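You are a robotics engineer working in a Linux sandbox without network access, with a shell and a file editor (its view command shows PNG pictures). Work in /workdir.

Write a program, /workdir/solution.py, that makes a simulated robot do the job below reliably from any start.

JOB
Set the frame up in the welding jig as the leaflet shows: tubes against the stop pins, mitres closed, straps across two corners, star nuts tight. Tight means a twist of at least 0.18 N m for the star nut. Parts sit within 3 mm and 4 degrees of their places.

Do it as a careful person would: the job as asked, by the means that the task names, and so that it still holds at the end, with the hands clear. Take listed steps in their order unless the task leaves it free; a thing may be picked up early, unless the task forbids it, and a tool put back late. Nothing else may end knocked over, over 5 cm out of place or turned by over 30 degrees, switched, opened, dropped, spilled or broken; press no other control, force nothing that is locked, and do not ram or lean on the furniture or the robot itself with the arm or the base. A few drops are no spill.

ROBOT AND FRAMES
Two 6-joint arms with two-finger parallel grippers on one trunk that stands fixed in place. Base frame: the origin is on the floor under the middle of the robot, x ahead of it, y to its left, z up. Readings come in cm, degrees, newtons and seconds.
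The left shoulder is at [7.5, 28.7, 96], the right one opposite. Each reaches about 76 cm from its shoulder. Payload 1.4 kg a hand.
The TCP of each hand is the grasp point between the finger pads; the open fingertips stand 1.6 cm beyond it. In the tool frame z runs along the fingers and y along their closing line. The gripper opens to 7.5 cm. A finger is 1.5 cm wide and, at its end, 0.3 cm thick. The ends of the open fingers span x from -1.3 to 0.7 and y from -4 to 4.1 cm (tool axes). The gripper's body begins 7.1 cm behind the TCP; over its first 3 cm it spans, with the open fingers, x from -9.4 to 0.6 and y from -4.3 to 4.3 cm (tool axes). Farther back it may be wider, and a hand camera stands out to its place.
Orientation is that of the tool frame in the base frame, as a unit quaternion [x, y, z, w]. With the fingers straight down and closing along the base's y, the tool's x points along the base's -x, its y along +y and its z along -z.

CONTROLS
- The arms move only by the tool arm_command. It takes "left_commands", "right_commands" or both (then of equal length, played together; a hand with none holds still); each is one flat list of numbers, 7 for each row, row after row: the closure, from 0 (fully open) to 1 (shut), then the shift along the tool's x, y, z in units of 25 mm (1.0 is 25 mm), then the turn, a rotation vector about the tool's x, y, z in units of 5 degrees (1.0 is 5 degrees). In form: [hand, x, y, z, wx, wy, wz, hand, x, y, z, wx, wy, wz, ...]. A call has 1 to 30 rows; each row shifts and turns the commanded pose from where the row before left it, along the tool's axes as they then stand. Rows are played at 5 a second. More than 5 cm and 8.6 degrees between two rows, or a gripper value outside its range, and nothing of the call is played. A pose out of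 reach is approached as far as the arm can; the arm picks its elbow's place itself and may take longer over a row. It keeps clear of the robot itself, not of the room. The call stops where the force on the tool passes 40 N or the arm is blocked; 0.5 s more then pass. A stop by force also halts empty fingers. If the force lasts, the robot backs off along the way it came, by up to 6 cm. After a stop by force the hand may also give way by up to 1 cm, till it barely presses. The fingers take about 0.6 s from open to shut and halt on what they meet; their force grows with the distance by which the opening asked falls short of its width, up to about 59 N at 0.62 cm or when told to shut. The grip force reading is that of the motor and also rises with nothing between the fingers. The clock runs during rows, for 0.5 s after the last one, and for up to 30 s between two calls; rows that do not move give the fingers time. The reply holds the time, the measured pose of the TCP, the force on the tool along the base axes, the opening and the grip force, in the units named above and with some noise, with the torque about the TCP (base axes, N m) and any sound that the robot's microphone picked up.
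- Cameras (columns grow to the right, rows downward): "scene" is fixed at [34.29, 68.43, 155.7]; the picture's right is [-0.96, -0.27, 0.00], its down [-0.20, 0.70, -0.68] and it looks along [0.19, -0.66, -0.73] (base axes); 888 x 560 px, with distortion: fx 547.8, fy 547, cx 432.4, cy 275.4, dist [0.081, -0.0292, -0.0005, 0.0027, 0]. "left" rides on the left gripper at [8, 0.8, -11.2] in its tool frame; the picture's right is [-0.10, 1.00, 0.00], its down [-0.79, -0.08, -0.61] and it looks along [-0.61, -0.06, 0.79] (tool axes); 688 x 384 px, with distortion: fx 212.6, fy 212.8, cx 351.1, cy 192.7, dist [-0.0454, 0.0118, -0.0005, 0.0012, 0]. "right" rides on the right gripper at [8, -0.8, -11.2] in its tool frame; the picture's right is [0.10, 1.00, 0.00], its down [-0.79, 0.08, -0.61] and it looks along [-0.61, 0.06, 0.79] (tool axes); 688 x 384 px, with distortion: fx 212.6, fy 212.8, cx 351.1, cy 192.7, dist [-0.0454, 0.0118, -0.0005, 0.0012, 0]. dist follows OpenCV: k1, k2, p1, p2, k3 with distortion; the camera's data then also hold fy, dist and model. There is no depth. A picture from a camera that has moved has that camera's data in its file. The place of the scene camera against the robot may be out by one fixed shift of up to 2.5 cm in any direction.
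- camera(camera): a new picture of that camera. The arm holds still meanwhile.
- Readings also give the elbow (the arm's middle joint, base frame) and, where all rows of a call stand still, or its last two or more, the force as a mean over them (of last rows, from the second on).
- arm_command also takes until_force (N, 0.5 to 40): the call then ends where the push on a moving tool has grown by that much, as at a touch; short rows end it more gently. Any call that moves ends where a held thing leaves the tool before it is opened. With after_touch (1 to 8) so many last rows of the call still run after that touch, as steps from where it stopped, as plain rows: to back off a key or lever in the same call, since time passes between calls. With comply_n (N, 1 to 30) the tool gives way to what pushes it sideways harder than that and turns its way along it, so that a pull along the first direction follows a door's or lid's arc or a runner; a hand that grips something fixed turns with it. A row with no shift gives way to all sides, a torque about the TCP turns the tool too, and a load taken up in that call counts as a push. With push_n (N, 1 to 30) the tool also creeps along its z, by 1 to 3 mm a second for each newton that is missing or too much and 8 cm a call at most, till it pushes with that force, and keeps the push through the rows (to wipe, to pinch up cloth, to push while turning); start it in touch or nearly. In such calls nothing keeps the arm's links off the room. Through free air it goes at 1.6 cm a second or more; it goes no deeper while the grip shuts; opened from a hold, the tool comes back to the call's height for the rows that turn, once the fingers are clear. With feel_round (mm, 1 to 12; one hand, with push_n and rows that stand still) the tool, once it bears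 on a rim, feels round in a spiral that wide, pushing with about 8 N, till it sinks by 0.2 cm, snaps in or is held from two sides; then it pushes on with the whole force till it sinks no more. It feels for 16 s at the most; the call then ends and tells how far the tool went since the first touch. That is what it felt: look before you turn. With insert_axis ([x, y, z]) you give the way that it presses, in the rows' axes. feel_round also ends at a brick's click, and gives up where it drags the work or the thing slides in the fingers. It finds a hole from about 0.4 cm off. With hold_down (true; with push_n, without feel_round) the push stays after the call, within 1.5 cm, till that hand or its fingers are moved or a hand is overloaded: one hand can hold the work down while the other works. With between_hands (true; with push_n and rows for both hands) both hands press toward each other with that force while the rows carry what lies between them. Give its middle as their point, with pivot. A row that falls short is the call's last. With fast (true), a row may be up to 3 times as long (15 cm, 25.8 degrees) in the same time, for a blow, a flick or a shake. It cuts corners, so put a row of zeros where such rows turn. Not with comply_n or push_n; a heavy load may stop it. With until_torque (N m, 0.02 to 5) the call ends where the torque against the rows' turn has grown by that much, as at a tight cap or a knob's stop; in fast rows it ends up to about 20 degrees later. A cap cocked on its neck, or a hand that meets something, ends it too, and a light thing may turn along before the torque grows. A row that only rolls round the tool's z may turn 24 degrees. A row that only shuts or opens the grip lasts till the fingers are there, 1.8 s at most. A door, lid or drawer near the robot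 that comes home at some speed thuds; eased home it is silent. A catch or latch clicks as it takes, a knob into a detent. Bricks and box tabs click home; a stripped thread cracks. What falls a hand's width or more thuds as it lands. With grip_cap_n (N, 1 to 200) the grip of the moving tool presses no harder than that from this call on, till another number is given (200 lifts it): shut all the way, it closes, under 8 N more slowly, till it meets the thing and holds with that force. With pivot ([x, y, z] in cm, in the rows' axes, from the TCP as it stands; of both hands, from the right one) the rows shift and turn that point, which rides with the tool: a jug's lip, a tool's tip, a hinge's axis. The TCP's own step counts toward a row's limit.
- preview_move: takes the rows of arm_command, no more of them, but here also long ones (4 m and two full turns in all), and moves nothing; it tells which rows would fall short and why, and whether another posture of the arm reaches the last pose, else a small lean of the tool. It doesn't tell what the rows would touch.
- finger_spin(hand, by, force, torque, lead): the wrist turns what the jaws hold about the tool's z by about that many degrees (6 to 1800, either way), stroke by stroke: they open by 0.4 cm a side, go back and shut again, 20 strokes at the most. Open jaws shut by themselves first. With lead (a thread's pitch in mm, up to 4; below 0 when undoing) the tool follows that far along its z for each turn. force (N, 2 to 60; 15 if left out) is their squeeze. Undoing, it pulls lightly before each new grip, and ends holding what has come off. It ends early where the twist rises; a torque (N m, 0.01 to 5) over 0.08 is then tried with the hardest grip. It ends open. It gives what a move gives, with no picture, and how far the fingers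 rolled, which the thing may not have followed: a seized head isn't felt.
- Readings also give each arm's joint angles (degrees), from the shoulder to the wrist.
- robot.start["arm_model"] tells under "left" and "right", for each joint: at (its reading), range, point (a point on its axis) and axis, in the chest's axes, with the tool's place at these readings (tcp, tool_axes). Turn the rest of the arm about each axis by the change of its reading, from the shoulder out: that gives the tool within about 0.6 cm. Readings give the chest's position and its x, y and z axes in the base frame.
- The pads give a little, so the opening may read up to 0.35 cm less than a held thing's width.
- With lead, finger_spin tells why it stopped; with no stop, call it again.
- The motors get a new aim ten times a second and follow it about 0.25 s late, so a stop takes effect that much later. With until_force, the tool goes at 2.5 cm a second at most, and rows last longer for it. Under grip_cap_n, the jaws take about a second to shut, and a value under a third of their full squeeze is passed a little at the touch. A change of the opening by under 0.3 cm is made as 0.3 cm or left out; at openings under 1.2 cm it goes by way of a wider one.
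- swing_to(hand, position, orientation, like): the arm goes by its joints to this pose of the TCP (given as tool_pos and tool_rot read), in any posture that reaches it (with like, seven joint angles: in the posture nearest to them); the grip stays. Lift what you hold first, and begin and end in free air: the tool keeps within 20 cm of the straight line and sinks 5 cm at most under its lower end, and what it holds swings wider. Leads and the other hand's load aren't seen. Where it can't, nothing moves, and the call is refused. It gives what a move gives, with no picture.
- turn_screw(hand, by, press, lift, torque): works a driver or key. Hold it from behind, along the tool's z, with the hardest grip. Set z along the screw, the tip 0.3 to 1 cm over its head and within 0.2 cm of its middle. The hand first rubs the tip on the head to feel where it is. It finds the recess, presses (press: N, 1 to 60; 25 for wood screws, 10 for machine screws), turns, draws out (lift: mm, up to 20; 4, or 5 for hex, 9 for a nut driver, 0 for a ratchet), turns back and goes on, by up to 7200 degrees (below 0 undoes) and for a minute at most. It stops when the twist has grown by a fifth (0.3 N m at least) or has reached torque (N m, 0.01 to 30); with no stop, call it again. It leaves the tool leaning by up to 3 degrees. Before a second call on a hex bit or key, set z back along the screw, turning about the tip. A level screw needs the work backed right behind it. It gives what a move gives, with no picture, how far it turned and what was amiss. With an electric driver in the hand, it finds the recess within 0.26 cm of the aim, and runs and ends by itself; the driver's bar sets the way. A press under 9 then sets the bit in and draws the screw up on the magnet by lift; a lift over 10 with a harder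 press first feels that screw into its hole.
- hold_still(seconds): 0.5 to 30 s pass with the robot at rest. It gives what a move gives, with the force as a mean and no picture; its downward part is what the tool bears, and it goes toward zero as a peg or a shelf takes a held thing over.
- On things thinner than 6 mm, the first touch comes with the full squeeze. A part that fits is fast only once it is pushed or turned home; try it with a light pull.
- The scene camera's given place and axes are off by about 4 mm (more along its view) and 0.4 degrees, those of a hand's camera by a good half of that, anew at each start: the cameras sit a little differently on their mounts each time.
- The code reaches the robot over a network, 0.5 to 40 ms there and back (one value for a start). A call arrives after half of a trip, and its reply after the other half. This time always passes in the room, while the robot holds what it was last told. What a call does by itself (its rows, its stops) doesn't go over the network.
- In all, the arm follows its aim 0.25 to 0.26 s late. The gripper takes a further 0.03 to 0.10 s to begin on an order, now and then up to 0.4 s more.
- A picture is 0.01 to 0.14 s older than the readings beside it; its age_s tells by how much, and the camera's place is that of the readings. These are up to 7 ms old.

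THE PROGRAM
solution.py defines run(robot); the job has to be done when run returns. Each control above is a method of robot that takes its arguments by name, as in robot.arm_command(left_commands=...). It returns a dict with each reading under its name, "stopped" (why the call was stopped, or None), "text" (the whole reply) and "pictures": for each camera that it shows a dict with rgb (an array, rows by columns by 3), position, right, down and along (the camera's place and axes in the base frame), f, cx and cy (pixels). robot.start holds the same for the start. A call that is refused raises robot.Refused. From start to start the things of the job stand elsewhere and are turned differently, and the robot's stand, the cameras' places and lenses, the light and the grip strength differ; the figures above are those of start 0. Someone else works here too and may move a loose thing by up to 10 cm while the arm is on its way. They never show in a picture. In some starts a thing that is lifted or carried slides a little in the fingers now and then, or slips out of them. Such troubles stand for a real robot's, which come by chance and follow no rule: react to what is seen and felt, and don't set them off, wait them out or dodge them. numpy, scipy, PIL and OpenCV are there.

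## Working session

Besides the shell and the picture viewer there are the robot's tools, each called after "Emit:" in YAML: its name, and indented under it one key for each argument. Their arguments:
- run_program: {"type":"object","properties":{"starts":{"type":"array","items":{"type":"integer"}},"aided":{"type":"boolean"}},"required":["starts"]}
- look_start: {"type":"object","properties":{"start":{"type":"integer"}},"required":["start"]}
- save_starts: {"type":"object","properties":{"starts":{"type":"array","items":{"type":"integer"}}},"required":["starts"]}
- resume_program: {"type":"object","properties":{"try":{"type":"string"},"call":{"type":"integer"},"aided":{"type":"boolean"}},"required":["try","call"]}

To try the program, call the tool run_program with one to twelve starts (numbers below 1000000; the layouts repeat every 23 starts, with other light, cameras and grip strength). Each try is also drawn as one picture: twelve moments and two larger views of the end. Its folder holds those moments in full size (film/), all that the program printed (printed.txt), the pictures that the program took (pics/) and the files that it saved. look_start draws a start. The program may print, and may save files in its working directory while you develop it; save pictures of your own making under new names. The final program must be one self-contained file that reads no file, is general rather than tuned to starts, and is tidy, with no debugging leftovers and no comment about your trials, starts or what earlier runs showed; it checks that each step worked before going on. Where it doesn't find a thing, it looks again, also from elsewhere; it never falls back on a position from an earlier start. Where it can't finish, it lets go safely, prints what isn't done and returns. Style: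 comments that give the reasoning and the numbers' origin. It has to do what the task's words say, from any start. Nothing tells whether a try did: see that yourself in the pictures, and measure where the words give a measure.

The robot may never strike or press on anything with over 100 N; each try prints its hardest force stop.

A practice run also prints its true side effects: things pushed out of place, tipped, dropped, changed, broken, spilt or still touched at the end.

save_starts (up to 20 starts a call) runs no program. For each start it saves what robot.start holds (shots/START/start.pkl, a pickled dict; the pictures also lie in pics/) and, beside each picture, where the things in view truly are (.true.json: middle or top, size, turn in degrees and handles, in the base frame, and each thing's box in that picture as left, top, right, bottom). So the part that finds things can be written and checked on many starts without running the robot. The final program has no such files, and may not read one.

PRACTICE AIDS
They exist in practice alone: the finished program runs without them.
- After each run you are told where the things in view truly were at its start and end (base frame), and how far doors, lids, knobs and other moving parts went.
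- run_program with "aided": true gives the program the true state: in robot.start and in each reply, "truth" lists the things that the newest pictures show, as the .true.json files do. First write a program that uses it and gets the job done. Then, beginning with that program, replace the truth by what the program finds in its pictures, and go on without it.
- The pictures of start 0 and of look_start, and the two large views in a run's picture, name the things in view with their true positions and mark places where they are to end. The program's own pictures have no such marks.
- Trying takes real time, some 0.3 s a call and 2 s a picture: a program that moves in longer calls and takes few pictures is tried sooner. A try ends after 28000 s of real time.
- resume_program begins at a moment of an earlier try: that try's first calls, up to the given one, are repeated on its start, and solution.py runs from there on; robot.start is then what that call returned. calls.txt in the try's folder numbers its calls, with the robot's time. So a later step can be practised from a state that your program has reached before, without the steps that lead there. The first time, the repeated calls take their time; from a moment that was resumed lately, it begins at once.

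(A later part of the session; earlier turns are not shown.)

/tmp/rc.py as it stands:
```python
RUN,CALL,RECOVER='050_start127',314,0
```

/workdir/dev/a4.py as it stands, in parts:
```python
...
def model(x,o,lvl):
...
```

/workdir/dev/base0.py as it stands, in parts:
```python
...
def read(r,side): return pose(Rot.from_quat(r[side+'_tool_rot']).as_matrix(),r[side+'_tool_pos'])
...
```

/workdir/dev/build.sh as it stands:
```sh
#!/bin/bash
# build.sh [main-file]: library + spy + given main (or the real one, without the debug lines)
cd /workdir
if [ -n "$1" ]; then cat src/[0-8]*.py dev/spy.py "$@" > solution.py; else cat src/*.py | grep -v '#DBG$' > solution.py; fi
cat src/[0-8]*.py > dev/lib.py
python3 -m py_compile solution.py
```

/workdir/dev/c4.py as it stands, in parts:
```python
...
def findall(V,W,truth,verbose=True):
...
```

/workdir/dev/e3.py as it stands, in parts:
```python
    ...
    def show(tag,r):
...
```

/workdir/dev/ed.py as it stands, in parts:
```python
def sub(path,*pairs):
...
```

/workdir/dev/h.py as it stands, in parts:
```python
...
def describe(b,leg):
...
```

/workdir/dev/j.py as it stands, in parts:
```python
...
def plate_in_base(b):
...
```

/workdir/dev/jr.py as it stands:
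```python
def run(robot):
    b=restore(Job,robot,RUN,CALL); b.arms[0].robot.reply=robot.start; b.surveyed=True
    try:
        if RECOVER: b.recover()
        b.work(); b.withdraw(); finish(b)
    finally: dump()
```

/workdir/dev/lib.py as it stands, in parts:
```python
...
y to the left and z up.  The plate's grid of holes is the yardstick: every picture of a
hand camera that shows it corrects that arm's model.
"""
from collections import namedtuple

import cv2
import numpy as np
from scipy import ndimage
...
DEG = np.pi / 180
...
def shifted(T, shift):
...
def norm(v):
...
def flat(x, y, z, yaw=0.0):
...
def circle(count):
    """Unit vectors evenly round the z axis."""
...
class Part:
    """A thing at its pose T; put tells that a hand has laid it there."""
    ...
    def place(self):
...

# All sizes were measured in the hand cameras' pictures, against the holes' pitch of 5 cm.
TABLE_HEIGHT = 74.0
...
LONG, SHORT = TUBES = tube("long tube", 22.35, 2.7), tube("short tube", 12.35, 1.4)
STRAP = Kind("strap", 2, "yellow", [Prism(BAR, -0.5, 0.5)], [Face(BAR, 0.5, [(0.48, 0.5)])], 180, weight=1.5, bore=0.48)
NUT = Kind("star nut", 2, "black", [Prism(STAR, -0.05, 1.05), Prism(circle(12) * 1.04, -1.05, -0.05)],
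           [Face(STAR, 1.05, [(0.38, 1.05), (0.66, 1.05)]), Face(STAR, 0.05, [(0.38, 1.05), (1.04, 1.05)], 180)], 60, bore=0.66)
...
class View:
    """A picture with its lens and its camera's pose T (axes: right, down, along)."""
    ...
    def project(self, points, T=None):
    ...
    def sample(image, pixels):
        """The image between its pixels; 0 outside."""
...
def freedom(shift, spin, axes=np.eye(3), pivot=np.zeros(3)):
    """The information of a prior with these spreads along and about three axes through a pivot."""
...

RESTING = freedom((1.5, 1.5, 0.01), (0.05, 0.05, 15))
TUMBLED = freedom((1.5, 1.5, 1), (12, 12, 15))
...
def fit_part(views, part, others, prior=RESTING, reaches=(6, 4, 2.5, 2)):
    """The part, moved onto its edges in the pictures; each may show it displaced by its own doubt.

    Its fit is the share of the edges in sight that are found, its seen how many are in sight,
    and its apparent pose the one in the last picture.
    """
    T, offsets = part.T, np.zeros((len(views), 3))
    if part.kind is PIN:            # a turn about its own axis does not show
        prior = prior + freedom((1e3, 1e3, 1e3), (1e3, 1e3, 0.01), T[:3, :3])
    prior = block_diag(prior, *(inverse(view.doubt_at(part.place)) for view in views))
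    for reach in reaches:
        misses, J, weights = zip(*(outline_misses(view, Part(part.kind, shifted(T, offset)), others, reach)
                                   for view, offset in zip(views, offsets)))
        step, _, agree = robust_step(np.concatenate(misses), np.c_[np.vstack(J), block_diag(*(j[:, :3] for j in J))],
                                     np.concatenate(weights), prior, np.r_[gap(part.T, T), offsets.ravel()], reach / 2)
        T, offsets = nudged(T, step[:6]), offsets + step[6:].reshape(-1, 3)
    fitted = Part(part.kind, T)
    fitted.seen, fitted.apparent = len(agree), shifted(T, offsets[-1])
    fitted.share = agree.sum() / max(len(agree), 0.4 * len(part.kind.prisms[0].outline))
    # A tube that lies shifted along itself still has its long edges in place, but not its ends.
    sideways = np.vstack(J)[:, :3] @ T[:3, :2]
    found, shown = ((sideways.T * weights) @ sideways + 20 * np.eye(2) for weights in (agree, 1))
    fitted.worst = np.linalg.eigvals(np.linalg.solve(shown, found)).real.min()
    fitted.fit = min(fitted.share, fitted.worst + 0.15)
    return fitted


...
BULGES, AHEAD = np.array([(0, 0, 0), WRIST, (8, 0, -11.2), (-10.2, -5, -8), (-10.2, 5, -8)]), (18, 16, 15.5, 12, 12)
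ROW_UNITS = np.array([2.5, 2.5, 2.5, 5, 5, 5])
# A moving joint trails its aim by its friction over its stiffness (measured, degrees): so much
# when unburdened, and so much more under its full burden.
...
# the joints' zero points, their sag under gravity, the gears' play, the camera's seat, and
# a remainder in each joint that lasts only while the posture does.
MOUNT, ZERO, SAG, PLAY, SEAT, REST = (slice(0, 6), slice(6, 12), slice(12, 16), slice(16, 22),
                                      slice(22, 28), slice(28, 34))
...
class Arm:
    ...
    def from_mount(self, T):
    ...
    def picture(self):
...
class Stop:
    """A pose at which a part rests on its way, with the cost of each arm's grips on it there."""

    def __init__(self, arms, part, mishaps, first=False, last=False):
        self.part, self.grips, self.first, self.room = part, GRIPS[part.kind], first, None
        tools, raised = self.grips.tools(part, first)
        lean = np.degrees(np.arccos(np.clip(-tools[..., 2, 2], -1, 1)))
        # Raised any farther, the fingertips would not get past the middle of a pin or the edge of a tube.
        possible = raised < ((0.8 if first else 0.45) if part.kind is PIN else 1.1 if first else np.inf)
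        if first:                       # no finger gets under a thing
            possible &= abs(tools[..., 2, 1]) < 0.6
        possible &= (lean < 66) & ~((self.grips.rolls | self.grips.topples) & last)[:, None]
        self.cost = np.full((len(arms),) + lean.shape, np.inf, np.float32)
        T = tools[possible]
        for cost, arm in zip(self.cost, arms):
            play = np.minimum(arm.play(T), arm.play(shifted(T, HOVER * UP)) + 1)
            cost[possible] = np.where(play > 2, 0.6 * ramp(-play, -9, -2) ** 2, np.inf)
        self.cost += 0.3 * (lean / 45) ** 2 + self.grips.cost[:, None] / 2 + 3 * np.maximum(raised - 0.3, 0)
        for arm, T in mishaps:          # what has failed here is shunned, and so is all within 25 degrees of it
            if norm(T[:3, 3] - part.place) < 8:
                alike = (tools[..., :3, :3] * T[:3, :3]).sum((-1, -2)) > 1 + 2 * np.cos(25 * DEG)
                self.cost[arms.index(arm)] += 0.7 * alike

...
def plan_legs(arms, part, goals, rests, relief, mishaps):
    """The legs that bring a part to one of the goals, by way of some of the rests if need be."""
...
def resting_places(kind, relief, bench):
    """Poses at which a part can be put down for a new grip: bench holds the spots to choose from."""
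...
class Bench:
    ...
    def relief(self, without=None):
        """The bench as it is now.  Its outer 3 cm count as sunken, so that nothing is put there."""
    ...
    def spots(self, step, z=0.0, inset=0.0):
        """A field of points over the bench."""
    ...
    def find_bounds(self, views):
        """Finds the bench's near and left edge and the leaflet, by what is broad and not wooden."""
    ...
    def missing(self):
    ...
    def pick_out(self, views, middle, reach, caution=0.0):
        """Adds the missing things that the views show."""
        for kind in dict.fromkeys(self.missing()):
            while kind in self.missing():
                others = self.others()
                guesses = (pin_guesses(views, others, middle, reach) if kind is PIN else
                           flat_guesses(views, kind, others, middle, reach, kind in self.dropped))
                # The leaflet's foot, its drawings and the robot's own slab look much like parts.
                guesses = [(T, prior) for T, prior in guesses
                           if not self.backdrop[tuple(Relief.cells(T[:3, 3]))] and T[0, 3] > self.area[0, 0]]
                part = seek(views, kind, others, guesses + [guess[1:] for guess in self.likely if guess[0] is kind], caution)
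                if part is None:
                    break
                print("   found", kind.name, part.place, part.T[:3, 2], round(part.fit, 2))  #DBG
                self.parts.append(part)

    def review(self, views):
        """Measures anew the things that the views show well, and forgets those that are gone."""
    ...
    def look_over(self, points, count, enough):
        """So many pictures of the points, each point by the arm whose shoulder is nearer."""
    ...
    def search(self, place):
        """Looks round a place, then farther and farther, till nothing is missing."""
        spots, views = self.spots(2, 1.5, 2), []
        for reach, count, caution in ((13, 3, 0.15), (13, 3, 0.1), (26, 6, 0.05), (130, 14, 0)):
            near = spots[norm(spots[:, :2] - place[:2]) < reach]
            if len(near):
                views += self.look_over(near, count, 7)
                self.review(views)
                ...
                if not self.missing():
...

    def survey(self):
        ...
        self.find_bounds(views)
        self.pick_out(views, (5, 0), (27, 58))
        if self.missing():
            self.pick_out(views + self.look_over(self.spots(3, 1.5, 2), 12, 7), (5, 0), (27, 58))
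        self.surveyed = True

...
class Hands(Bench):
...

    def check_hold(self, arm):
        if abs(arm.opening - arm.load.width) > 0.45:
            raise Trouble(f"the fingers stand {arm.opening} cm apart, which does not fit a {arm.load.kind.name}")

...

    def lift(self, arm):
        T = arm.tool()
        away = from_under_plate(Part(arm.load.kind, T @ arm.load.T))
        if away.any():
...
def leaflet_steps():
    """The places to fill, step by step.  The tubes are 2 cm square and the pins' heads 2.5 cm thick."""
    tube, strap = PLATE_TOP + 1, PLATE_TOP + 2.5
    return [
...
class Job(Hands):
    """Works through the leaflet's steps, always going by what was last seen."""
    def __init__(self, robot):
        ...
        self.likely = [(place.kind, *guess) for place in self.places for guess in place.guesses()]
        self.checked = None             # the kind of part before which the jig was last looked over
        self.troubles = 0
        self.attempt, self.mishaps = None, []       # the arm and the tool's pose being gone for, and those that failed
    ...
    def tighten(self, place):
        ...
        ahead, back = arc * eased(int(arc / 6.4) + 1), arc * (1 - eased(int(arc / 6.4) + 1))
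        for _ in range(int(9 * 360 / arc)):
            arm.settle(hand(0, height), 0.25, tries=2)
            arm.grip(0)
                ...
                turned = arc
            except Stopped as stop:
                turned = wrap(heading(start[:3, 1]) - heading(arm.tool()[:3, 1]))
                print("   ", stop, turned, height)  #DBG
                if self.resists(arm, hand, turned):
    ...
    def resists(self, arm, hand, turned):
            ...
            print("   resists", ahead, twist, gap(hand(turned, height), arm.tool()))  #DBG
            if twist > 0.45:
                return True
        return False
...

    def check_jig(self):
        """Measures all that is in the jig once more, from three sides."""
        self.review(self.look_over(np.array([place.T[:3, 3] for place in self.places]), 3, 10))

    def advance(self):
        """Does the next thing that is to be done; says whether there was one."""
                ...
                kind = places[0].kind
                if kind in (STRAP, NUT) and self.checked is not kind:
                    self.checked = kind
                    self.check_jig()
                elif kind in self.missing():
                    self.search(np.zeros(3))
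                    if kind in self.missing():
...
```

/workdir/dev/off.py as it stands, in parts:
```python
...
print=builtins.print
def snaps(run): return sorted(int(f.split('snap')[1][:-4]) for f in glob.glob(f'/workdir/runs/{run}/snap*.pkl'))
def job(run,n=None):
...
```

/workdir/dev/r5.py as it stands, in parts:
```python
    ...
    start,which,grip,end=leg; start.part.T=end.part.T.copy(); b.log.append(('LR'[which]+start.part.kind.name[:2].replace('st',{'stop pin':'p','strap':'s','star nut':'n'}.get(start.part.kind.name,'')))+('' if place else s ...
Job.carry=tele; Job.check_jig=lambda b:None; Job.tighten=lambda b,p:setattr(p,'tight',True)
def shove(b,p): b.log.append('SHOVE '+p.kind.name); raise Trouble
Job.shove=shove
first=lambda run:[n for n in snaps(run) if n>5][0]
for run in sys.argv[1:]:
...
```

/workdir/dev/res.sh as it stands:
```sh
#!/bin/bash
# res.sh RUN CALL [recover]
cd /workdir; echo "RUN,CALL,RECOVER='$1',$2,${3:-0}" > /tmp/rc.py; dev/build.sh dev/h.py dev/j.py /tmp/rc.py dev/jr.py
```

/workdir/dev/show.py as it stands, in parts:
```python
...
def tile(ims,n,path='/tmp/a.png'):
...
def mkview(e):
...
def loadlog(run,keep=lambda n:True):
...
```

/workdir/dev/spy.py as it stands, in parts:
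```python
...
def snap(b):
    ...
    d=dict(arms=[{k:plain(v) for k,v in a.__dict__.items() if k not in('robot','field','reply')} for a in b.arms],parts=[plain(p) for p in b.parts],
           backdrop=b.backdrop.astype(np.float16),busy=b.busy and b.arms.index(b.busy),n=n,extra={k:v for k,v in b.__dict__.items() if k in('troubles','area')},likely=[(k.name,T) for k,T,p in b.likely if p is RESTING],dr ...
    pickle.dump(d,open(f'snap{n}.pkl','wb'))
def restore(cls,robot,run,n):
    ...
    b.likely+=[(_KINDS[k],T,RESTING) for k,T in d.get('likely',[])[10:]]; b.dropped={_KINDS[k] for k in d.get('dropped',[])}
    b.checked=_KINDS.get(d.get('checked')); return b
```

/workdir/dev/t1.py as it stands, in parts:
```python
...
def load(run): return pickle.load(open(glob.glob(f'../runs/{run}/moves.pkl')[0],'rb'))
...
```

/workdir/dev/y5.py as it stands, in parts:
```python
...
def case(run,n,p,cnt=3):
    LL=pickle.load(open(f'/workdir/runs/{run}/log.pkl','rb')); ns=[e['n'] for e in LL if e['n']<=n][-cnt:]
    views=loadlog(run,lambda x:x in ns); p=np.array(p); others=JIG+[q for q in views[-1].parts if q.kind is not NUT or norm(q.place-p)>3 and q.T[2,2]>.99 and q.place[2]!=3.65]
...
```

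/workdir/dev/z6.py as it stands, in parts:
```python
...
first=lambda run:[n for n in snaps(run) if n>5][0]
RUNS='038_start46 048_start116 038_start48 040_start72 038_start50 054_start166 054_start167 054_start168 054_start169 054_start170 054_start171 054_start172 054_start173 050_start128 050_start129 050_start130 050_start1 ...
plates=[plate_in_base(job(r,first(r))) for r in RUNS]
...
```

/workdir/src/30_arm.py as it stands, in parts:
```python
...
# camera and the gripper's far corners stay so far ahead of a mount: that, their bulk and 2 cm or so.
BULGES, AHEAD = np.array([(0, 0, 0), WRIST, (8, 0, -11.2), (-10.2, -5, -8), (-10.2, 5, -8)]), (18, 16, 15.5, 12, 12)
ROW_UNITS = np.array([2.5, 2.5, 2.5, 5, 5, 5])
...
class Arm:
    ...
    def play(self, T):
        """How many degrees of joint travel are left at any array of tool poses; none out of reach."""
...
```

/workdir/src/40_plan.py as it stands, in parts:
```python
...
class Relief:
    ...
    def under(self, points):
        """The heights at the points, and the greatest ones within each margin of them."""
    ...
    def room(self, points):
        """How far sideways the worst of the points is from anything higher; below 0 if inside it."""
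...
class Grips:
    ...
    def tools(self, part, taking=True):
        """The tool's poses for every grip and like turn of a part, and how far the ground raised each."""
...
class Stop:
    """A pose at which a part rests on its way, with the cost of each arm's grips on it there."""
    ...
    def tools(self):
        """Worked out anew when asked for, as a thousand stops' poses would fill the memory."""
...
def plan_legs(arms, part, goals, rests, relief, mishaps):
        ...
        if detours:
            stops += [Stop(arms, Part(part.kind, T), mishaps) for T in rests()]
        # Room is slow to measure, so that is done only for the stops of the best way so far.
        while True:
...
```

View /tmp/a.png

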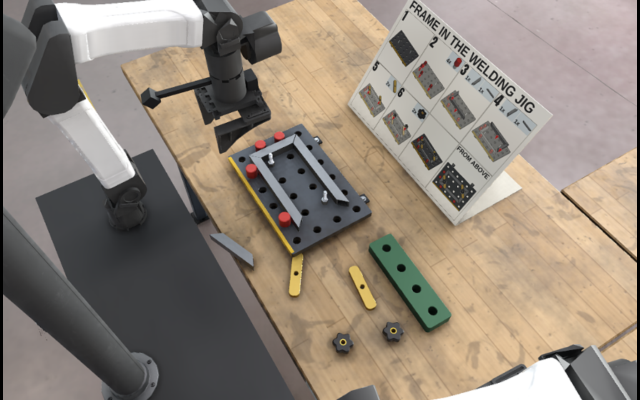

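```bash
cd /workdir/dev && cat > z7.py <<'E'
from off import *
import lib,time
b=job('055_start176',319); p=[p for p in b.parts if p.kind is SHORT and p.place[0]<-15][0]
print(b.area,[a.from_mount(p.T)[:3,3] for a in b.arms])
goal=b.steps[4][0].T
for A in ((18,16,15.5,12,12),(15,16,15.5,12,12),(14,16,15.5,12,12)):
    lib.AHEAD=A
    for dx,yaw in ((0,0),(0,45),(0,90),(0,135),(0,180),(-1,0),(2,0)):
        q=Part(SHORT,shifted(p.T@flat(0,0,0,yaw),(dx,0,0))); rel=b.relief(p)
        c,legs=plan_legs(b.arms,q,[goal],lambda:resting_places(SHORT,rel,b.spots(6,0,5.5)),rel,[])
        print(A[0],dx,yaw,round(c,2),len(legs),describe(b,legs[0])[:110] if legs else '')
E
OMP_NUM_THREADS=1 timeout 500 python3 z7.py
```

```text
Traceback (most recent call last):
  File "/workdir/dev/z7.py", line 3, in <module>
    b=job('055_start176',319); p=[p for p in b.parts if p.kind is SHORT and p.place[0]<-15][0]
                                 ~~~~~~~~~~~~~~~~~~~~~~~~~~~~~~~~~~~~~~~~~~~~~~~~~~~~~~~~~~^^^
IndexError: list index out of range
```

```bash
cd /workdir/dev && sed -i "s/p=\[p for p in b.parts if p.kind is SHORT and p.place\[0\]<-15\]\[0\]/p=Part(SHORT,flat(-19.24,-6.8,1,-69)); b.parts.append(p)/" z7.py && OMP_NUM_THREADS=1 timeout 500 python3 z7.py
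```

```text
[[-20.2 -58. ]
 [ 32.   60.2]] [array([ 15.4 , -10.99, -21.28]), array([ 14.88,  49.03, -20.78])]
18 0 0 inf 0 
18 0 45 3.74 2 R short tube p40 t-9 [-19.24  -6.8    1.  ] lean41 j16 r1.4 [ -8.7 -22.5   1. ] lean40 j38 r2.2
18 0 90 5.62 2 L short tube p20 t-26 [-19.24  -6.8    1.  ] lean32 j2 r2.2 [-14.7 -28.5   1. ] lean20 j54 r2.2
18 0 135 inf 0 
18 0 180 inf 0 
18 -1 0 inf 0 
18 2 0 2.26 2 L short tube p-10 t0 [-17.24  -6.8    1.  ] lean10 j48 r2.2 [-14.7  -4.5   1. ] lean10 j23 r2.2
15 0 0 2.42 2 L short tube p-10 t-9 [-19.24  -6.8    1.  ] lean13 j50 r2.2 [-14.7 -10.5   1. ] lean10 j11 r2.2
15 0 45 2.42 1 R short tube p40 t0 [-19.24  -6.8    1.  ] lean40 j6 r0.4 [  0.   -10.25   3.6 ] lean40 j13 r1.0
15 0 90 5.62 2 L short tube p20 t-26 [-19.24  -6.8    1.  ] lean32 j2 r2.2 [-14.7 -28.5   1. ] lean20 j54 r2.2
15 0 135 2.42 2 L short tube p-10 t9 [-19.24  -6.8    1.  ] lean13 j32 r2.2 [-14.7 -10.5   1. ] lean10 j11 r2.2
15 0 180 2.42 2 L short tube p-10 t-9 [-19.24  -6.8    1.  ] lean13 j50 r2.2 [-14.7 -28.5   1. ] lean10 j14 r1.0
15 -1 0 2.42 2 L short tube p-10 t-9 [-20.24  -6.8    1.  ] lean13 j48 r2.2 [-14.7 -10.5   1. ] lean10 j11 r2.2
15 2 0 1.74 1 R short tube p40 t0 [-17.24  -6.8    1.  ] lean40 j36 r2.2 [  0.   -10.25   3.6 ] lean40 j12 r1.4
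14 0 0 2.42 2 L short tube p-10 t-9 [-19.24  -6.8    1.  ] lean13 j50 r2.2 [-14.7 -10.5   1. ] lean10 j11 r2.2
14 0 45 2.42 1 R short tube p40 t0 [-19.24  -6.8    1.  ] lean40 j6 r0.4 [  0.   -10.25   3.6 ] lean40 j13 r1.0
14 0 90 5.62 2 L short tube p20 t-26 [-19.24  -6.8    1.  ] lean32 j2 r2.2 [-14.7 -28.5   1. ] lean20 j54 r2.2
14 0 135 2.42 2 L short tube p-10 t9 [-19.24  -6.8    1.  ] lean13 j32 r2.2 [-14.7 -10.5   1. ] lean10 j11 r2.2
14 0 180 2.42 2 L short tube p-10 t-9 [-19.24  -6.8    1.  ] lean13 j50 r2.2 [-14.7 -28.5   1. ] lean10 j14 r1.0
14 -1 0 2.42 2 L short tube p-10 t-9 [-20.24  -6.8    1.  ] lean13 j48 r2.2 [-14.7 -10.5   1. ] lean10 j11 r2.2
14 2 0 1.74 1 R short tube p40 t0 [-17.24  -6.8    1.  ] lean40 j36 r2.2 [  0.   -10.25   3.6 ] lean40 j12 r1.4
```

```bash
cd /workdir/dev && python3 - <<'E'
from ed import *
sub('30_arm.py','(18, 16, 15.5, 12, 12)','(15, 16, 15.5, 12, 12)')
sub('40_plan.py','''            stops += [Stop(arms, Part(part.kind, T), mishaps) for T in rests()]
''','''            for T in rests():
                stops.append(Stop(arms, Part(part.kind, T), mishaps))
                # What slips within a hand's breadth of the bench's edge may bounce off it.
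                stops[-1].cost += 0.25 * (relief.under(T[:3, 3] + 6 * circle(4))[:, 0] < 0).any()
''')
E
cd .. && dev/build.sh dev/h.py dev/j.py && cd dev && cat > z8.py <<'E'
src=open('r5.py').read(); exec(src[:src.index('first=lambda')])
first=lambda run:[n for n in snaps(run) if n>5][0]
RUNS='038_start46 048_start116 038_start48 040_start72 038_start50 054_start166 054_start167 054_start168 054_start169 054_start170 054_start171 054_start172 054_start173 050_start128 050_start129 050_start130 050_start131 052_start132 052_start133 052_start134 052_start135 040_start67 048_start114'.split()
def tele(b,leg,place):
    start,which,grip,end=leg; 
    def d(s):
        k=s.cost[which,grip].argmin(); T=s.tools[grip,k]; return f"l{np.degrees(np.arccos(-T[2,2])):.0f}j{b.arms[which].play(T):.0f}r{s.room[grip,k]:.1f}"
    if not place: b.log.append('LR'[which]+start.part.kind.name[:6].replace(' ','')+str(end.part.place[:2].round().astype(int).tolist()).replace(' ','')+d(end))
    elif getattr(start.part,'rested',0): b.log.append('>'+'LR'[which]+d(start)+'>'+d(end))
    start.part.T=end.part.T.copy(); start.part.rested=not place; b.n+=1
Job.carry=tele
for k in range(int(sys.argv[1]),23,2):
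    run=RUNS[k]; b=job(run,first(run)); b.area=np.array([(-24.0, -58.0), (32.0, 64.0)]); b.find_bounds(loadlog(run,lambda n:n<=first(run))); b.log=[]; b.n=0; b.surveyed=True; t=time.time()
    try:
        while b.advance(): pass
    except Trouble: pass
    print(k,b.n,' '.join(x for x in b.log if '[-8,-12]' not in x),round(time.time()-t),flush=True)
E
export OMP_NUM_THREADS=1; (timeout 560 python3 z8.py 1 > /tmp/r5a.txt 2>&1 &); timeout 560 python3 z8.py 0 > /tmp/r5b.txt 2>&1; sleep 15; cat /tmp/r5b.txt /tmp/r5a.txt | sort -n | cut -c1-260
```

```text
0 14 Lshort[-9,26]l0j26r1.4 >Ll10j39r1.4>l10j15r0.2 Llongt[-9,26]l0j58r2.2 >Ll30j44r2.2>l30j6r1.4 8
1 14 Rstopp[-9,-46]l10j43r2.2 >Rl40j42r2.2>l50j9r0.6 Llongt[-9,26]l0j45r2.2 >Ll30j46r2.2>l30j8r2.2 10
2 16 >Ll0j24r1.4>l0j36r1.4 Rstopp[-3,-34]l30j35r2.2 >Ll45j13r2.2>l45j26r1.4 Llongt[-9,26]l0j43r2.2 >Ll0j54r2.2>l0j19r2.2 Rstrap[-9,-22]l0j28r2.2 >Ll0j14r2.2>l0j13r0.6 12
3 13 Rstrap[-9,-22]l0j43r2.2 >Ll0j8r2.2>l0j32r0.6 6
4 15 >Ll0j12r1.4>l0j16r2.2 Rstopp[-15,-10]l25j58r2.2 >Ll50j41r2.2>l40j26r1.0 Rstarn[-9,-22]l0j41r2.2 >Ll0j8r2.2>l0j25r1.4 13
5 13 >Ll0j11r1.0>l0j26r1.4 7
6 14 Rstopp[-3,-28]l30j48r1.0 >Ll40j25r1.0>l50j5r0.6 Lstopp[-3,32]l35j20r2.2 >Ll30j20r1.4>l60j21r1.4 16
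7 16 >Ll0j12r1.4>l0j28r1.4 Llongt[-9,32]l0j27r2.2 >Ll20j26r2.2>l20j4r1.4 Rstarn[-9,-22]l0j10r2.2 >Ll0j9r2.2>l0j11r1.4 Rstarn[-9,-22]l0j10r2.2 >Ll5j11r2.2>l5j8r1.4 13
8 15 Rstopp[-9,-46]l5j43r2.2 >Rl40j37r2.2>l50j8r1.0 Llongt[-3,32]l0j29r2.2 >Ll30j20r2.2>l30j7r2.2 Lshort[-9,26]l0j32r2.2 >Ll30j21r2.2>l30j11r1.0 13
9 16 >Ll0j28r1.4>l0j46r1.4 Llongt[-9,26]l0j32r2.2 >Ll0j53r2.2>l0j39r1.0 Llongt[-9,26]l0j32r2.2 >Ll0j53r2.2>l0j18r1.4 Lshort[-9,26]l10j43r2.2 >Ll10j25r2.2>l10j28r1.0 12
10 17 >Ll0j15r1.4>l0j20r2.2 >Ll0j15r1.4>l0j35r1.4 Llongt[-9,32]l0j30r2.2 >Ll0j16r2.2>l0j14r2.2 Rstrap[-9,-22]l0j39r2.2 >Ll0j7r2.2>l0j36r0.6 Rstarn[-9,-22]l0j41r2.2 >Ll0j10r2.2>l0j29r1.4 12
11 12  2
12 13 Llongt[-3,20]l0j24r2.2 >Ll0j48r2.2>l0j12r2.2 6
13 13 >Ll0j24r1.4>l0j35r1.4 7
14 13 >Ll0j31r1.4>l0j50r1.4 7
15 14 Llongt[-9,26]l0j46r2.2 >Ll0j58r2.2>l0j37r2.2 Lshort[-9,-28]l0j31r2.2 >Ll10j22r2.2>l10j51r1.0 5
16 14 >Ll0j13r1.4>l0j32r1.4 Rstarn[-9,-22]l0j40r2.2 >Ll0j8r2.2>l0j27r1.4 8
17 13 >Ll0j34r1.4>l0j52r1.4 7
18 15 >Ll0j13r1.4>l0j32r1.4 Llongt[-9,26]l0j57r2.2 >Ll0j52r2.2>l0j11r2.2 Rstrap[-9,-22]l0j43r2.2 >Ll0j5r2.2>l0j33r0.6 10
19 15 >Ll0j24r1.4>l0j49r1.4 Lshort[-9,26]l0j17r2.2 >Ll0j53r2.2>l0j29r0.2 Rstarn[-9,-22]l0j37r2.2 >Ll0j9r2.2>l0j32r1.4 11
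20 14 >Ll0j14r1.4>l0j33r1.4 Rstarn[-9,-22]l0j38r2.2 >Ll0j10r2.2>l0j27r1.4 9
21 13 >Ll0j17r1.4>l0j37r1.4 6
22 15 >Ll0j12r1.0>l0j12r2.2 >Ll0j12r1.0>l0j16r1.4 Llongt[-9,32]l10j28r2.2 >Ll30j22r2.2>l30j8r1.4 14
```

```bash
cd /workdir && ls runs/055_start176/ | grep snap | sort -V | sed -n 12,22p | tr '\n' ' '; dev/res.sh 055_start176 309 1
```

```text
snap215.pkl snap239.pkl snap259.pkl snap284.pkl snap300.pkl snap309.pkl snap319.pkl snap337.pkl snap352.pkl snap416.pkl snap424.pkl 
```

Emit:
resume_program:
  try: "055_start176"
  call: 309
  aided: true

```text
start 176: the program ran to its end; ended at 1243 s after 289 calls; force stops 0; side effects: none; picture: runs/056_start176/film.png
truly, at the start (base frame, cm): red stop pin middle [59.5, 13.5, 76.2], turned -176.0 degrees; red stop pin middle [48.3, -3.3, 76.7], turned -92.0 degrees; red stop pin middle [48.1, -8.5, 76.7], turned -92.0 degrees; red stop pin middle [59.5, 0.7, 76.2], turned 59.0 degrees; long mitred tube middle [61.1, 53.7, 75.0], turned -62.0 degrees; long mitred tube middle [47.2, 59.1, 75.0], turned -94.0 degrees; short mitred tube middle [33.6, 64.5, 75.0], turned -95.0 degrees; short mitred tube middle [31.3, 47.6, 75.0], turned -121.0 degrees; corner strap middle [29.9, 7.2, 74.5], turned 54.0 degrees; corner strap middle [39.8, -2.2, 74.5], turned -100.0 degrees; star nut middle [30.1, -9.9, 75.0], turned 83.0 degrees; star nut middle [39.4, -13.0, 75.0], turned -34.0 degrees; large gear wheel middle [42.5, -67.2, 74.8], turned -90.0 degrees; stop pin holder middle [48.2, -5.9, 75.2], turned -92.0 degrees; long gear shaft middle [51.5, -67.8, 78.3], turned -90.0 degrees
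truly, at the end (base frame, cm): red stop pin middle [33.5, 33.0, 76.8], turned -160.0 degrees; red stop pin middle [43.5, 38.0, 76.8], turned -167.0 degrees; red stop pin middle [33.5, 18.0, 76.8], turned -62.0 degrees; red stop pin middle [38.5, 38.0, 76.8], turned 89.0 degrees; long mitred tube middle [46.3, 25.5, 77.6], turned 90.0 degrees; long mitred tube middle [35.8, 25.5, 77.6], turned -90.0 degrees; short mitred tube middle [40.9, 15.3, 77.6], turned 0.0 degrees; short mitred tube middle [41.0, 35.8, 77.6], turned -180.0 degrees; corner strap middle [38.5, 33.0, 79.1], turned -135.0 degrees; corner strap middle [43.5, 18.1, 79.1], turned 45.0 degrees; star nut middle [38.5, 33.0, 80.6], turned -146.0 degrees; star nut middle [43.5, 18.0, 80.6], turned 143.0 degrees; large gear wheel middle [42.5, -67.2, 74.8], turned -90.0 degrees; stop pin holder middle [48.2, -5.9, 75.2], turned -92.0 degrees; long gear shaft middle [51.5, -67.8, 78.3], turned -90.0 degrees
END [598 1244s cpu14] troubles 3 undone 0 [] 202 MB
```

```bash
cd /workdir/dev && cat > z9.py <<'E'
from off import *
RUNS='038_start46 048_start116 038_start48 040_start72 038_start50 054_start166 054_start167 054_start168 054_start169 054_start170 054_start171 054_start172 054_start173 050_start128 050_start129 050_start130 050_start131 052_start132 052_start133 052_start134 052_start135 040_start67 048_start114'.split()
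ims=[]
for k,run in enumerate(RUNS):
    o=plate_in_base(job(run,[n for n in snaps(run) if n>5][0]))
    v=View(pickle.load(open(f'/workdir/shots/{k}/start.pkl','rb'))['pictures']['scene'])
    u,h=np.meshgrid(np.linspace(6,-24,200),np.linspace(21,-3,200))
    P=o+np.stack([19+h*np.sin(20*DEG),u,h*np.cos(20*DEG)],-1)
    im=np.clip(v.sample(v.rgb,v.project(P))*1.15,0,255).astype(np.uint8)[...,::-1].copy(); cv2.putText(im,str(k),(3,195),0,.6,(255,0,0),2); ims.append(im)
tile(ims,6)
E
python3 z9.py
```

```text
(no output)
```

View /tmp/a.png

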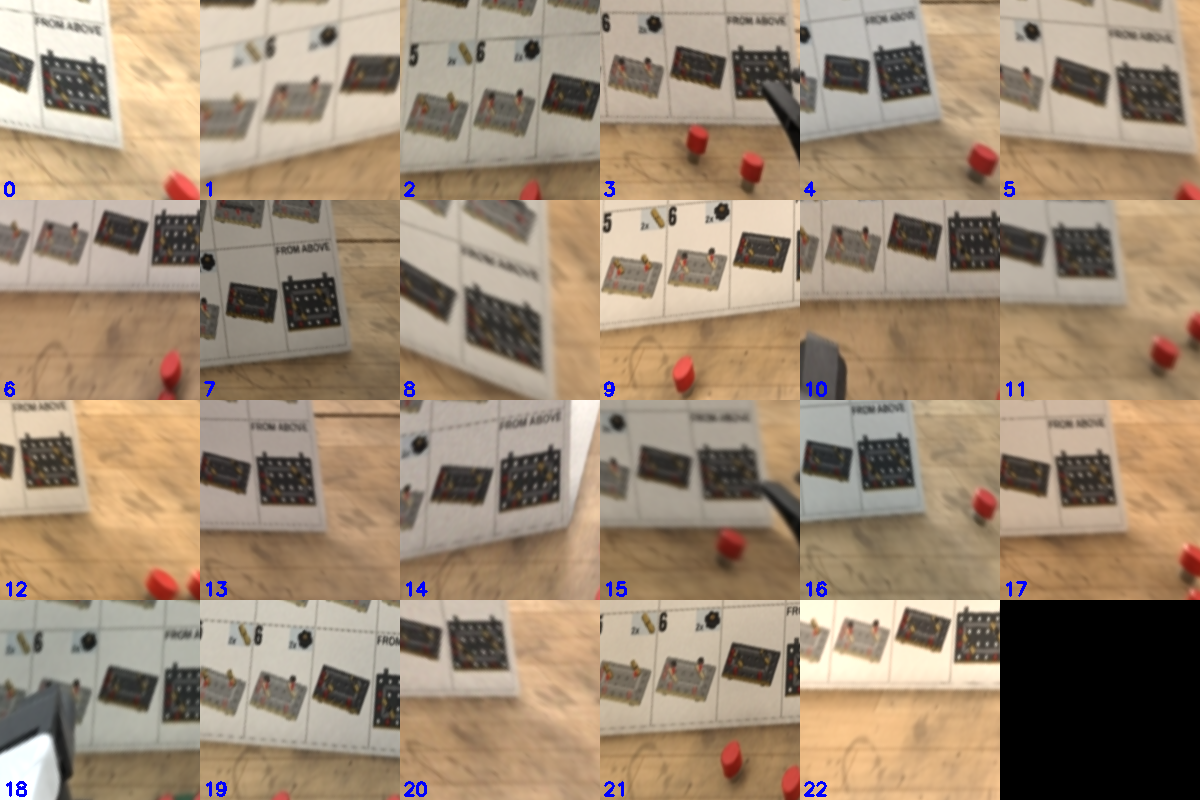

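```bash
cd /workdir && ls shots/3 shots/3/pics; python3 -c "
import json;d=json.load(open('shots/3/pics/000_scene.true.json'));print(str(d)[:600])
import cv2;print(cv2.imread('runs/054_start168/film.png').shape)"
```

```text
shots/3:
pics
start.pkl

shots/3/pics:
000_left.json
000_left.png
000_left.true.json
000_right.json
000_right.png
000_right.true.json
000_scene.json
000_scene.png
000_scene.true.json
{'time_s': 0.0, 'things': [{'name': 'red stop pin', 'centre': [67.5, 2.0, 76.2], 'size': [2.5, 2.5, 4.4], 'yaw': -4.0, 'tilt': 0, 'foot_top_z': [74.0, 78.5], 'box': [377, 229, 389, 250]}, {'name': 'red stop pin', 'centre': [62.4, -2.9, 76.2], 'size': [2.5, 2.5, 4.4], 'yaw': 129.0, 'tilt': 0, 'foot_top_z': [74.0, 78.5], 'box': [410, 229, 422, 252]}, {'name': 'red stop pin', 'centre': [49.0, -32.2, 76.2], 'size': [2.5, 2.5, 4.4], 'yaw': 79.0, 'tilt': 0, 'foot_top_z': [74.0, 78.5], 'box': [550, 206, 562, 227]}, {'name': 'long mitred tube', 'centre': [62.3, 38.4, 75.0], 'size': [22.3, 2.0, 2.0], '
(1000, 1280, 3)
```

View /workdir/runs/054_start168/film.png

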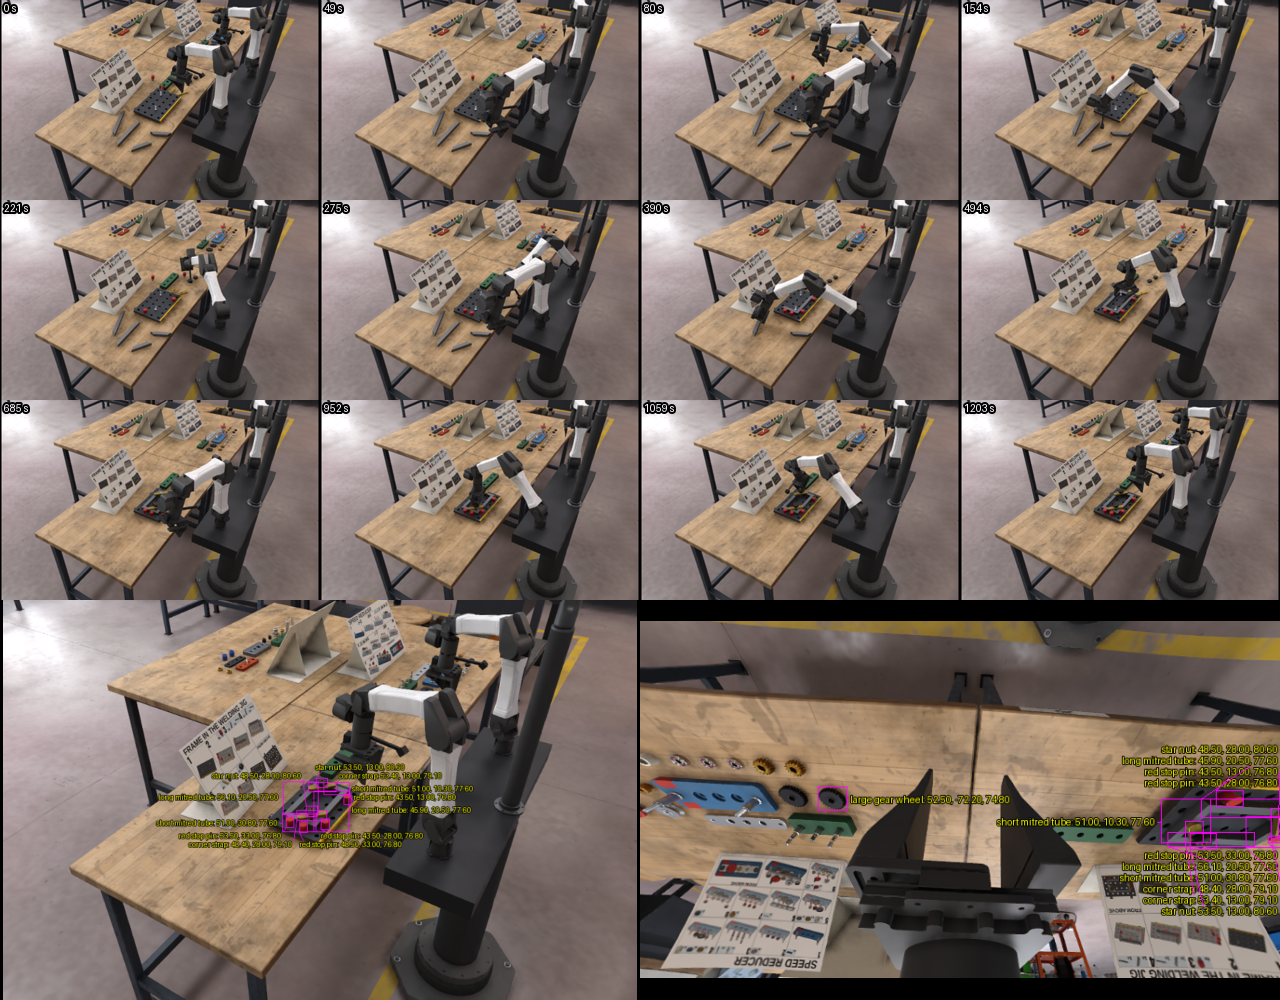

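```bash
cd /workdir/dev && cat > z10.py <<'E'
from off import *
RUNS='038_start46 048_start116 038_start48 040_start72 038_start50 054_start166 054_start167 054_start168 054_start169 054_start170 054_start171 054_start172 054_start173 050_start128 050_start129 050_start130 050_start131 052_start132 052_start133 052_start134 052_start135 040_start67 048_start114'.split()
sift=cv2.SIFT_create(); bf=cv2.BFMatcher()
u,h=np.meshgrid(np.linspace(24,-24,768),np.linspace(30,0,480))
def front(v,o=0):
    P=o+np.stack([19+h*np.sin(20*DEG),u,h*np.cos(20*DEG)],-1); uv=v.project(P)
    return np.clip(v.sample(v.rgb,uv)*(v.sample(v.free,uv)>.5)[...,None],0,255).astype(np.uint8)
o=plate_in_base(job(RUNS[14],[n for n in snaps(RUNS[14]) if n>5][0]))
ref=front(View(pickle.load(open('/workdir/shots/14/start.pkl','rb'))['pictures']['scene']),o); kr,dr=sift.detectAndCompute(ref,None)
# the panel in the reference (from the earlier crop): u -7..-21, h 6..16
x0,x1,y0,y1=(24+7)*16,(24+20)*16,(30-17)*16,(30-5)*16
ims=[]
for k,run in enumerate(RUNS):
    best=(0,np.zeros((200,200,3),np.uint8))
    L=pickle.load(open(f'/workdir/runs/{run}/log.pkl','rb'))
    for e in L[:70]:
        if e['T'][0,2]<0.25: continue
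        e['pic']['rgb']=cv2.imdecode(e['pic']['rgb'],1); v=mkview(e); im=front(v); kp,d=sift.detectAndCompute(im,None)
        if d is None or len(kp)<10: continue
        m=[a for a,b in bf.knnMatch(dr,d,2) if a.distance<.8*b.distance]
        if len(m)<12: continue
        H,inl=cv2.findHomography(np.float32([kr[a.queryIdx].pt for a in m]),np.float32([kp[a.trainIdx].pt for a in m]),cv2.RANSAC,4)
        if H is None or inl.sum()<12: continue
        g=np.stack(np.meshgrid(np.linspace(x0,x1,200),np.linspace(y0,y1,200)),-1).astype(np.float32); q=cv2.perspectiveTransform(g,H)
        hh=30-q[...,1]/16; P=np.stack([19+hh*np.sin(20*DEG),24-q[...,0]/16,hh*np.cos(20*DEG)],-1); uv=v.project(P)
        if v.sample(v.free,uv)[50:170,30:170].mean()<.97: continue
        size=min(norm(uv[100,0]-uv[100,-1]),norm(uv[0,100]-uv[-1,100]))
        if best[0]<size<300:
            c=v.sample(v.rgb,uv); best=(size,(np.clip(c/np.percentile(c,95,axis=(0,1)),0,1)**.6*255).astype(np.uint8)[...,::-1].copy())
    cv2.putText(best[1],str(k),(3,195),0,.6,(255,0,0),2); ims.append(best[1])
tile(ims,6)
E
timeout 570 python3 z10.py
```

```text
(no output)
```

View /tmp/a.png

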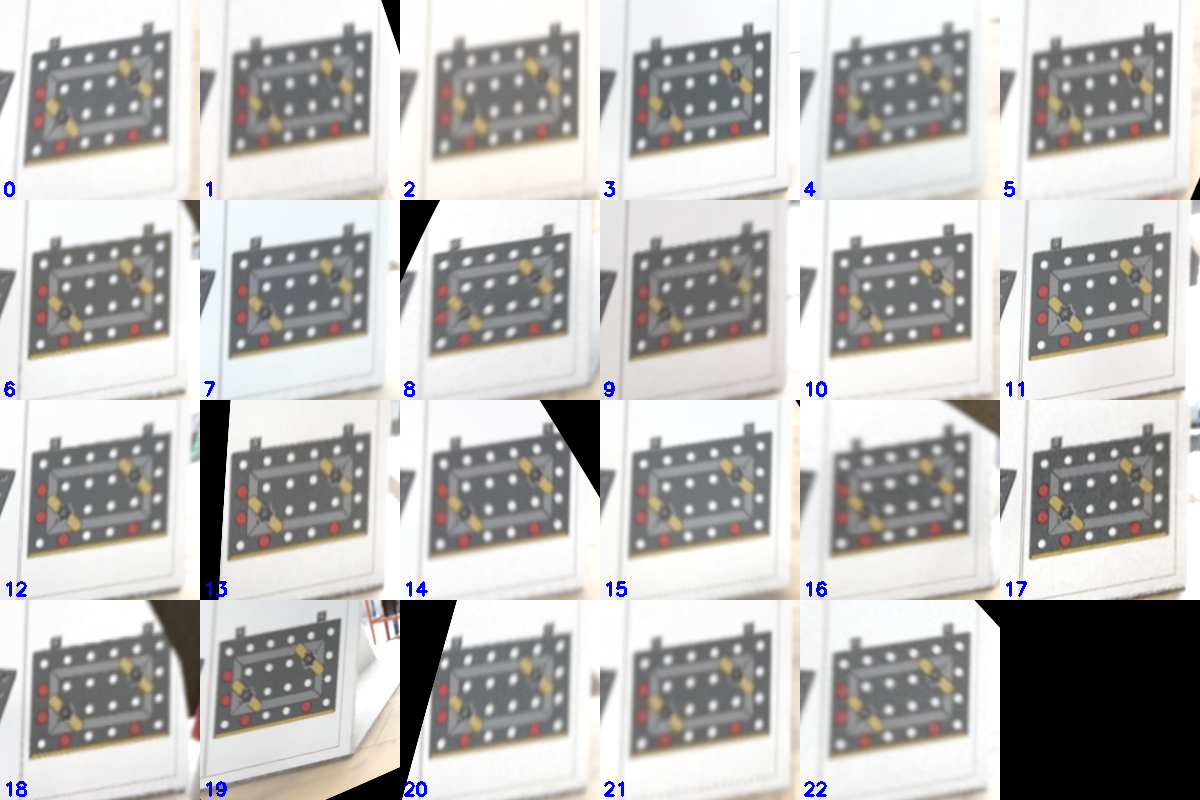

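```bash
cd /workdir/dev && cp -r ../src /tmp/src_056 && python3 - <<'E'
from ed import *
sub('00_head.py','''hand camera that shows it corrects that arm's model.
"""''','''hand camera that shows it corrects that arm's model.

The hand cameras first find the plate and the loose parts.  Then, in the leaflet's order, each
part is planned for (with rests for a new grip where one grip cannot serve), taken, put in and
measured where it lies.  After any trouble the hand is emptied and the bench is searched again.
"""''')
sub('25_find.py','''    fitted.worst = np.linalg.eigvals(np.linalg.solve(shown, found)).real.min()
    fitted.fit = min(fitted.share, fitted.worst + 0.15)
''','''    worst = np.linalg.eigvals(np.linalg.solve(shown, found)).real.min()
    fitted.fit = min(fitted.share, worst + 0.15)
    fitted.worst = worst  #DBG
''','''    Its fit is the share of the edges in sight that are found, its seen how many are in sight,
    and its apparent pose the one in the last picture.
''','''    It also bears: seen, how many pieces of edge are in sight; share, how many of these are found;
    fit, that share in the direction that agrees least; and apparent, its pose in the last picture.
''','''RESTING = freedom(''','''# How far a thing may be from its guess, along and about x, y and z, by how it is supported.
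RESTING = freedom(''')
sub('30_arm.py','''# a remainder in each joint that lasts only while the posture does.
''','''# a remainder in each joint that lasts only while the posture does.  They come from comparing
# the readings with the camera's pose over the plate's holes in many postures.
''','''ROW_UNITS = np.array([2.5, 2.5, 2.5, 5, 5, 5])
''','''ROW_UNITS = np.array([2.5, 2.5, 2.5, 5, 5, 5])          # cm and degrees to 1.0 in a row of arm_command
''')
sub('40_plan.py','''        possible &= (lean < 66) &''','''        # Leaning any more, the camera or the gripper's body is on the bench.
        possible &= (lean < 66) &''','''    """A pose at which a part rests on its way, with the cost of each arm's grips on it there."""
''','''    """A pose at which a part rests on its way, with the cost of each arm's grips on it there.

    A cost of 1 is as bad as putting the part down once more for a new grip.
    """
''')
sub('50_bench.py','''        """Looks round a place, then farther and farther, till nothing is missing."""
''','''        """Looks round a place, then farther and farther, till nothing is missing.

        A thing is moved by 10 cm at most and seldom bounces farther, so that much is searched
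        first, and twice.  While there are more pictures to come, only a clear fit is believed.
        """
''','''        self.pick_out(views, (5, 0), (27, 58))
        if self.missing():
            self.pick_out(views + self.look_over(self.spots(3, 1.5, 2), 12, 7), (5, 0), (27, 58))
''','''        middle, reach = self.area.mean(0), np.ptp(self.area, axis=0) / 2
        self.pick_out(views, middle, reach)
        if self.missing():
            self.pick_out(views + self.look_over(self.spots(3, 1.5, 2), 12, 7), middle, reach)
''','''        """Adds the missing things that the views show."""''','''        """Adds the missing things that the views show within reach of the middle."""''')
sub('60_hands.py','''    def check_hold(self, arm):
''','''    def check_hold(self, arm):
        """The pads give by up to 3.5 mm; any other opening means a wrong grip or none."""
''','''    def lift(self, arm):
''','''    def lift(self, arm):
        """Raises the load by the hover's height, and checks that it has come along."""
''')
sub('70_job.py','''            except Stopped as stop:
''','''            except Stopped:
''','''                print("   ", stop, turned, height)  #DBG''','''                print("    stopped", turned, height)  #DBG''',
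'''        for _ in range(int(9 * 360 / arc)):
''','''        for _ in range(int(9 * 360 / arc)):         # six turns, and three in case the thread takes late
''','''            if twist > 0.45:
''','''            if twist > 0.45:        # the 0.18 asked, on top of what the joints' friction may add
''','''        self.checked = None             # the kind of part before which the jig was last looked over
''','''        self.checked = None             # the stage at which the jig was last looked over
''','''    def check_jig(self):
        """Measures all that is in the jig once more, from three sides."""
        self.review(self.look_over(np.array([place.T[:3, 3] for place in self.places]), 3, 10))
''','''    def check_jig(self, stage):
        """Measures all that is in the jig anew from three sides, once at each stage; says whether it did."""
        if self.checked == stage:
            return False
        self.checked = stage
        self.review(self.look_over(np.array([place.T[:3, 3] for place in self.places]), 3, 10))
        return True
''','''                if kind in (STRAP, NUT) and self.checked is not kind:
                    self.checked = kind
                    self.check_jig()
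                elif kind in self.missing():
''','''                if kind in (STRAP, NUT) and self.check_jig(kind.name):      # these cover what is under them
                    return True
                if kind in self.missing():
''','''        self.check_jig()
        return False
''','''        return self.check_jig("end")
''','''    """The places to fill, step by step.  The tubes are 2 cm square and the pins' heads 2.5 cm thick."""
''','''    """The places to fill, step by step, with the pins' holes as the leaflet's view from above shows them.

    The tubes are 2 cm square and the pins' heads 2.5 cm thick, so a tube's middle lies 2.25 cm inside its pins.
    """
''')
E
sed -i "s/checked=getattr(b,'checked',None) and b.checked.name/checked=getattr(b,'checked',None)/; s/b.checked=_KINDS.get(d.get('checked'))/b.checked=d.get('checked')/" spy.py; sed -i 's/Job.check_jig=lambda b:None/Job.check_jig=lambda b,s:None/' r5.py
cat > build.sh <<'E'
#!/bin/bash
# build.sh [main-file]: library + spy + given main (or the real one, without the debug lines)
cd /workdir
if [ -n "$1" ]; then cat src/[0-8]*.py dev/spy.py "$@" > solution.py; else
python3 - <<'P'
import glob,re
parts=[''.join(l for l in open(f) if not l.rstrip().endswith('#DBG')).strip('\n') for f in sorted(glob.glob('src/*.py'))]
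open('solution.py','w').write('\n\n\n'.join(parts)+'\n')
P
fi
cat src/[0-8]*.py > dev/lib.py
python3 -m py_compile solution.py
E
cd .. && dev/build.sh && python3 - <<'E'
import ast,re,collections
s=open('/workdir/solution.py').read(); t=ast.parse(s)
words=collections.Counter(re.findall(r'[A-Za-z_]\w*',re.sub(r'#.*|"""(?:.|\n)*?"""','',s)))
print('once:',[w for w,c in words.items() if c==1 and any(isinstance(n,(ast.FunctionDef,ast.ClassDef)) and n.name==w or isinstance(n,ast.Name) and n.id==w and isinstance(n.ctx,ast.Store) or isinstance(n,ast.Attribute) and n.attr==w and isinstance(n.ctx,ast.Store) or isinstance(n,ast.alias) and (n.asname or n.name)==w for n in ast.walk(t))])
for f in ast.walk(t):
    if isinstance(f,ast.FunctionDef):
        st={n.id for n in ast.walk(f) if isinstance(n,ast.Name) and isinstance(n.ctx,ast.Store)}|{a.arg for a in f.args.args}; ld={n.id for n in ast.walk(f) if isinstance(n,ast.Name) and isinstance(n.ctx,ast.Load)}
        if st-ld-{'_'}: print(f.name,st-ld-{'_'})
L=s.split('\n'); print(len(L),max(map(len,L)),[i+1 for i,l in enumerate(L) if len(l)>124])
print([l.strip()[:110] for l in L if re.search(r'trial|\bstarts?\b.*\d|earlier|\bruns?\b|DBG|TODO|layout',l) and ('#' in l or '"""' in l)])
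E
```

```text
once: []
check_hold {'self'}
lower {'self'}
rise {'self'}
resists {'self'}
2224 132 [261, 872, 1334, 1585, 1940]
[]
```

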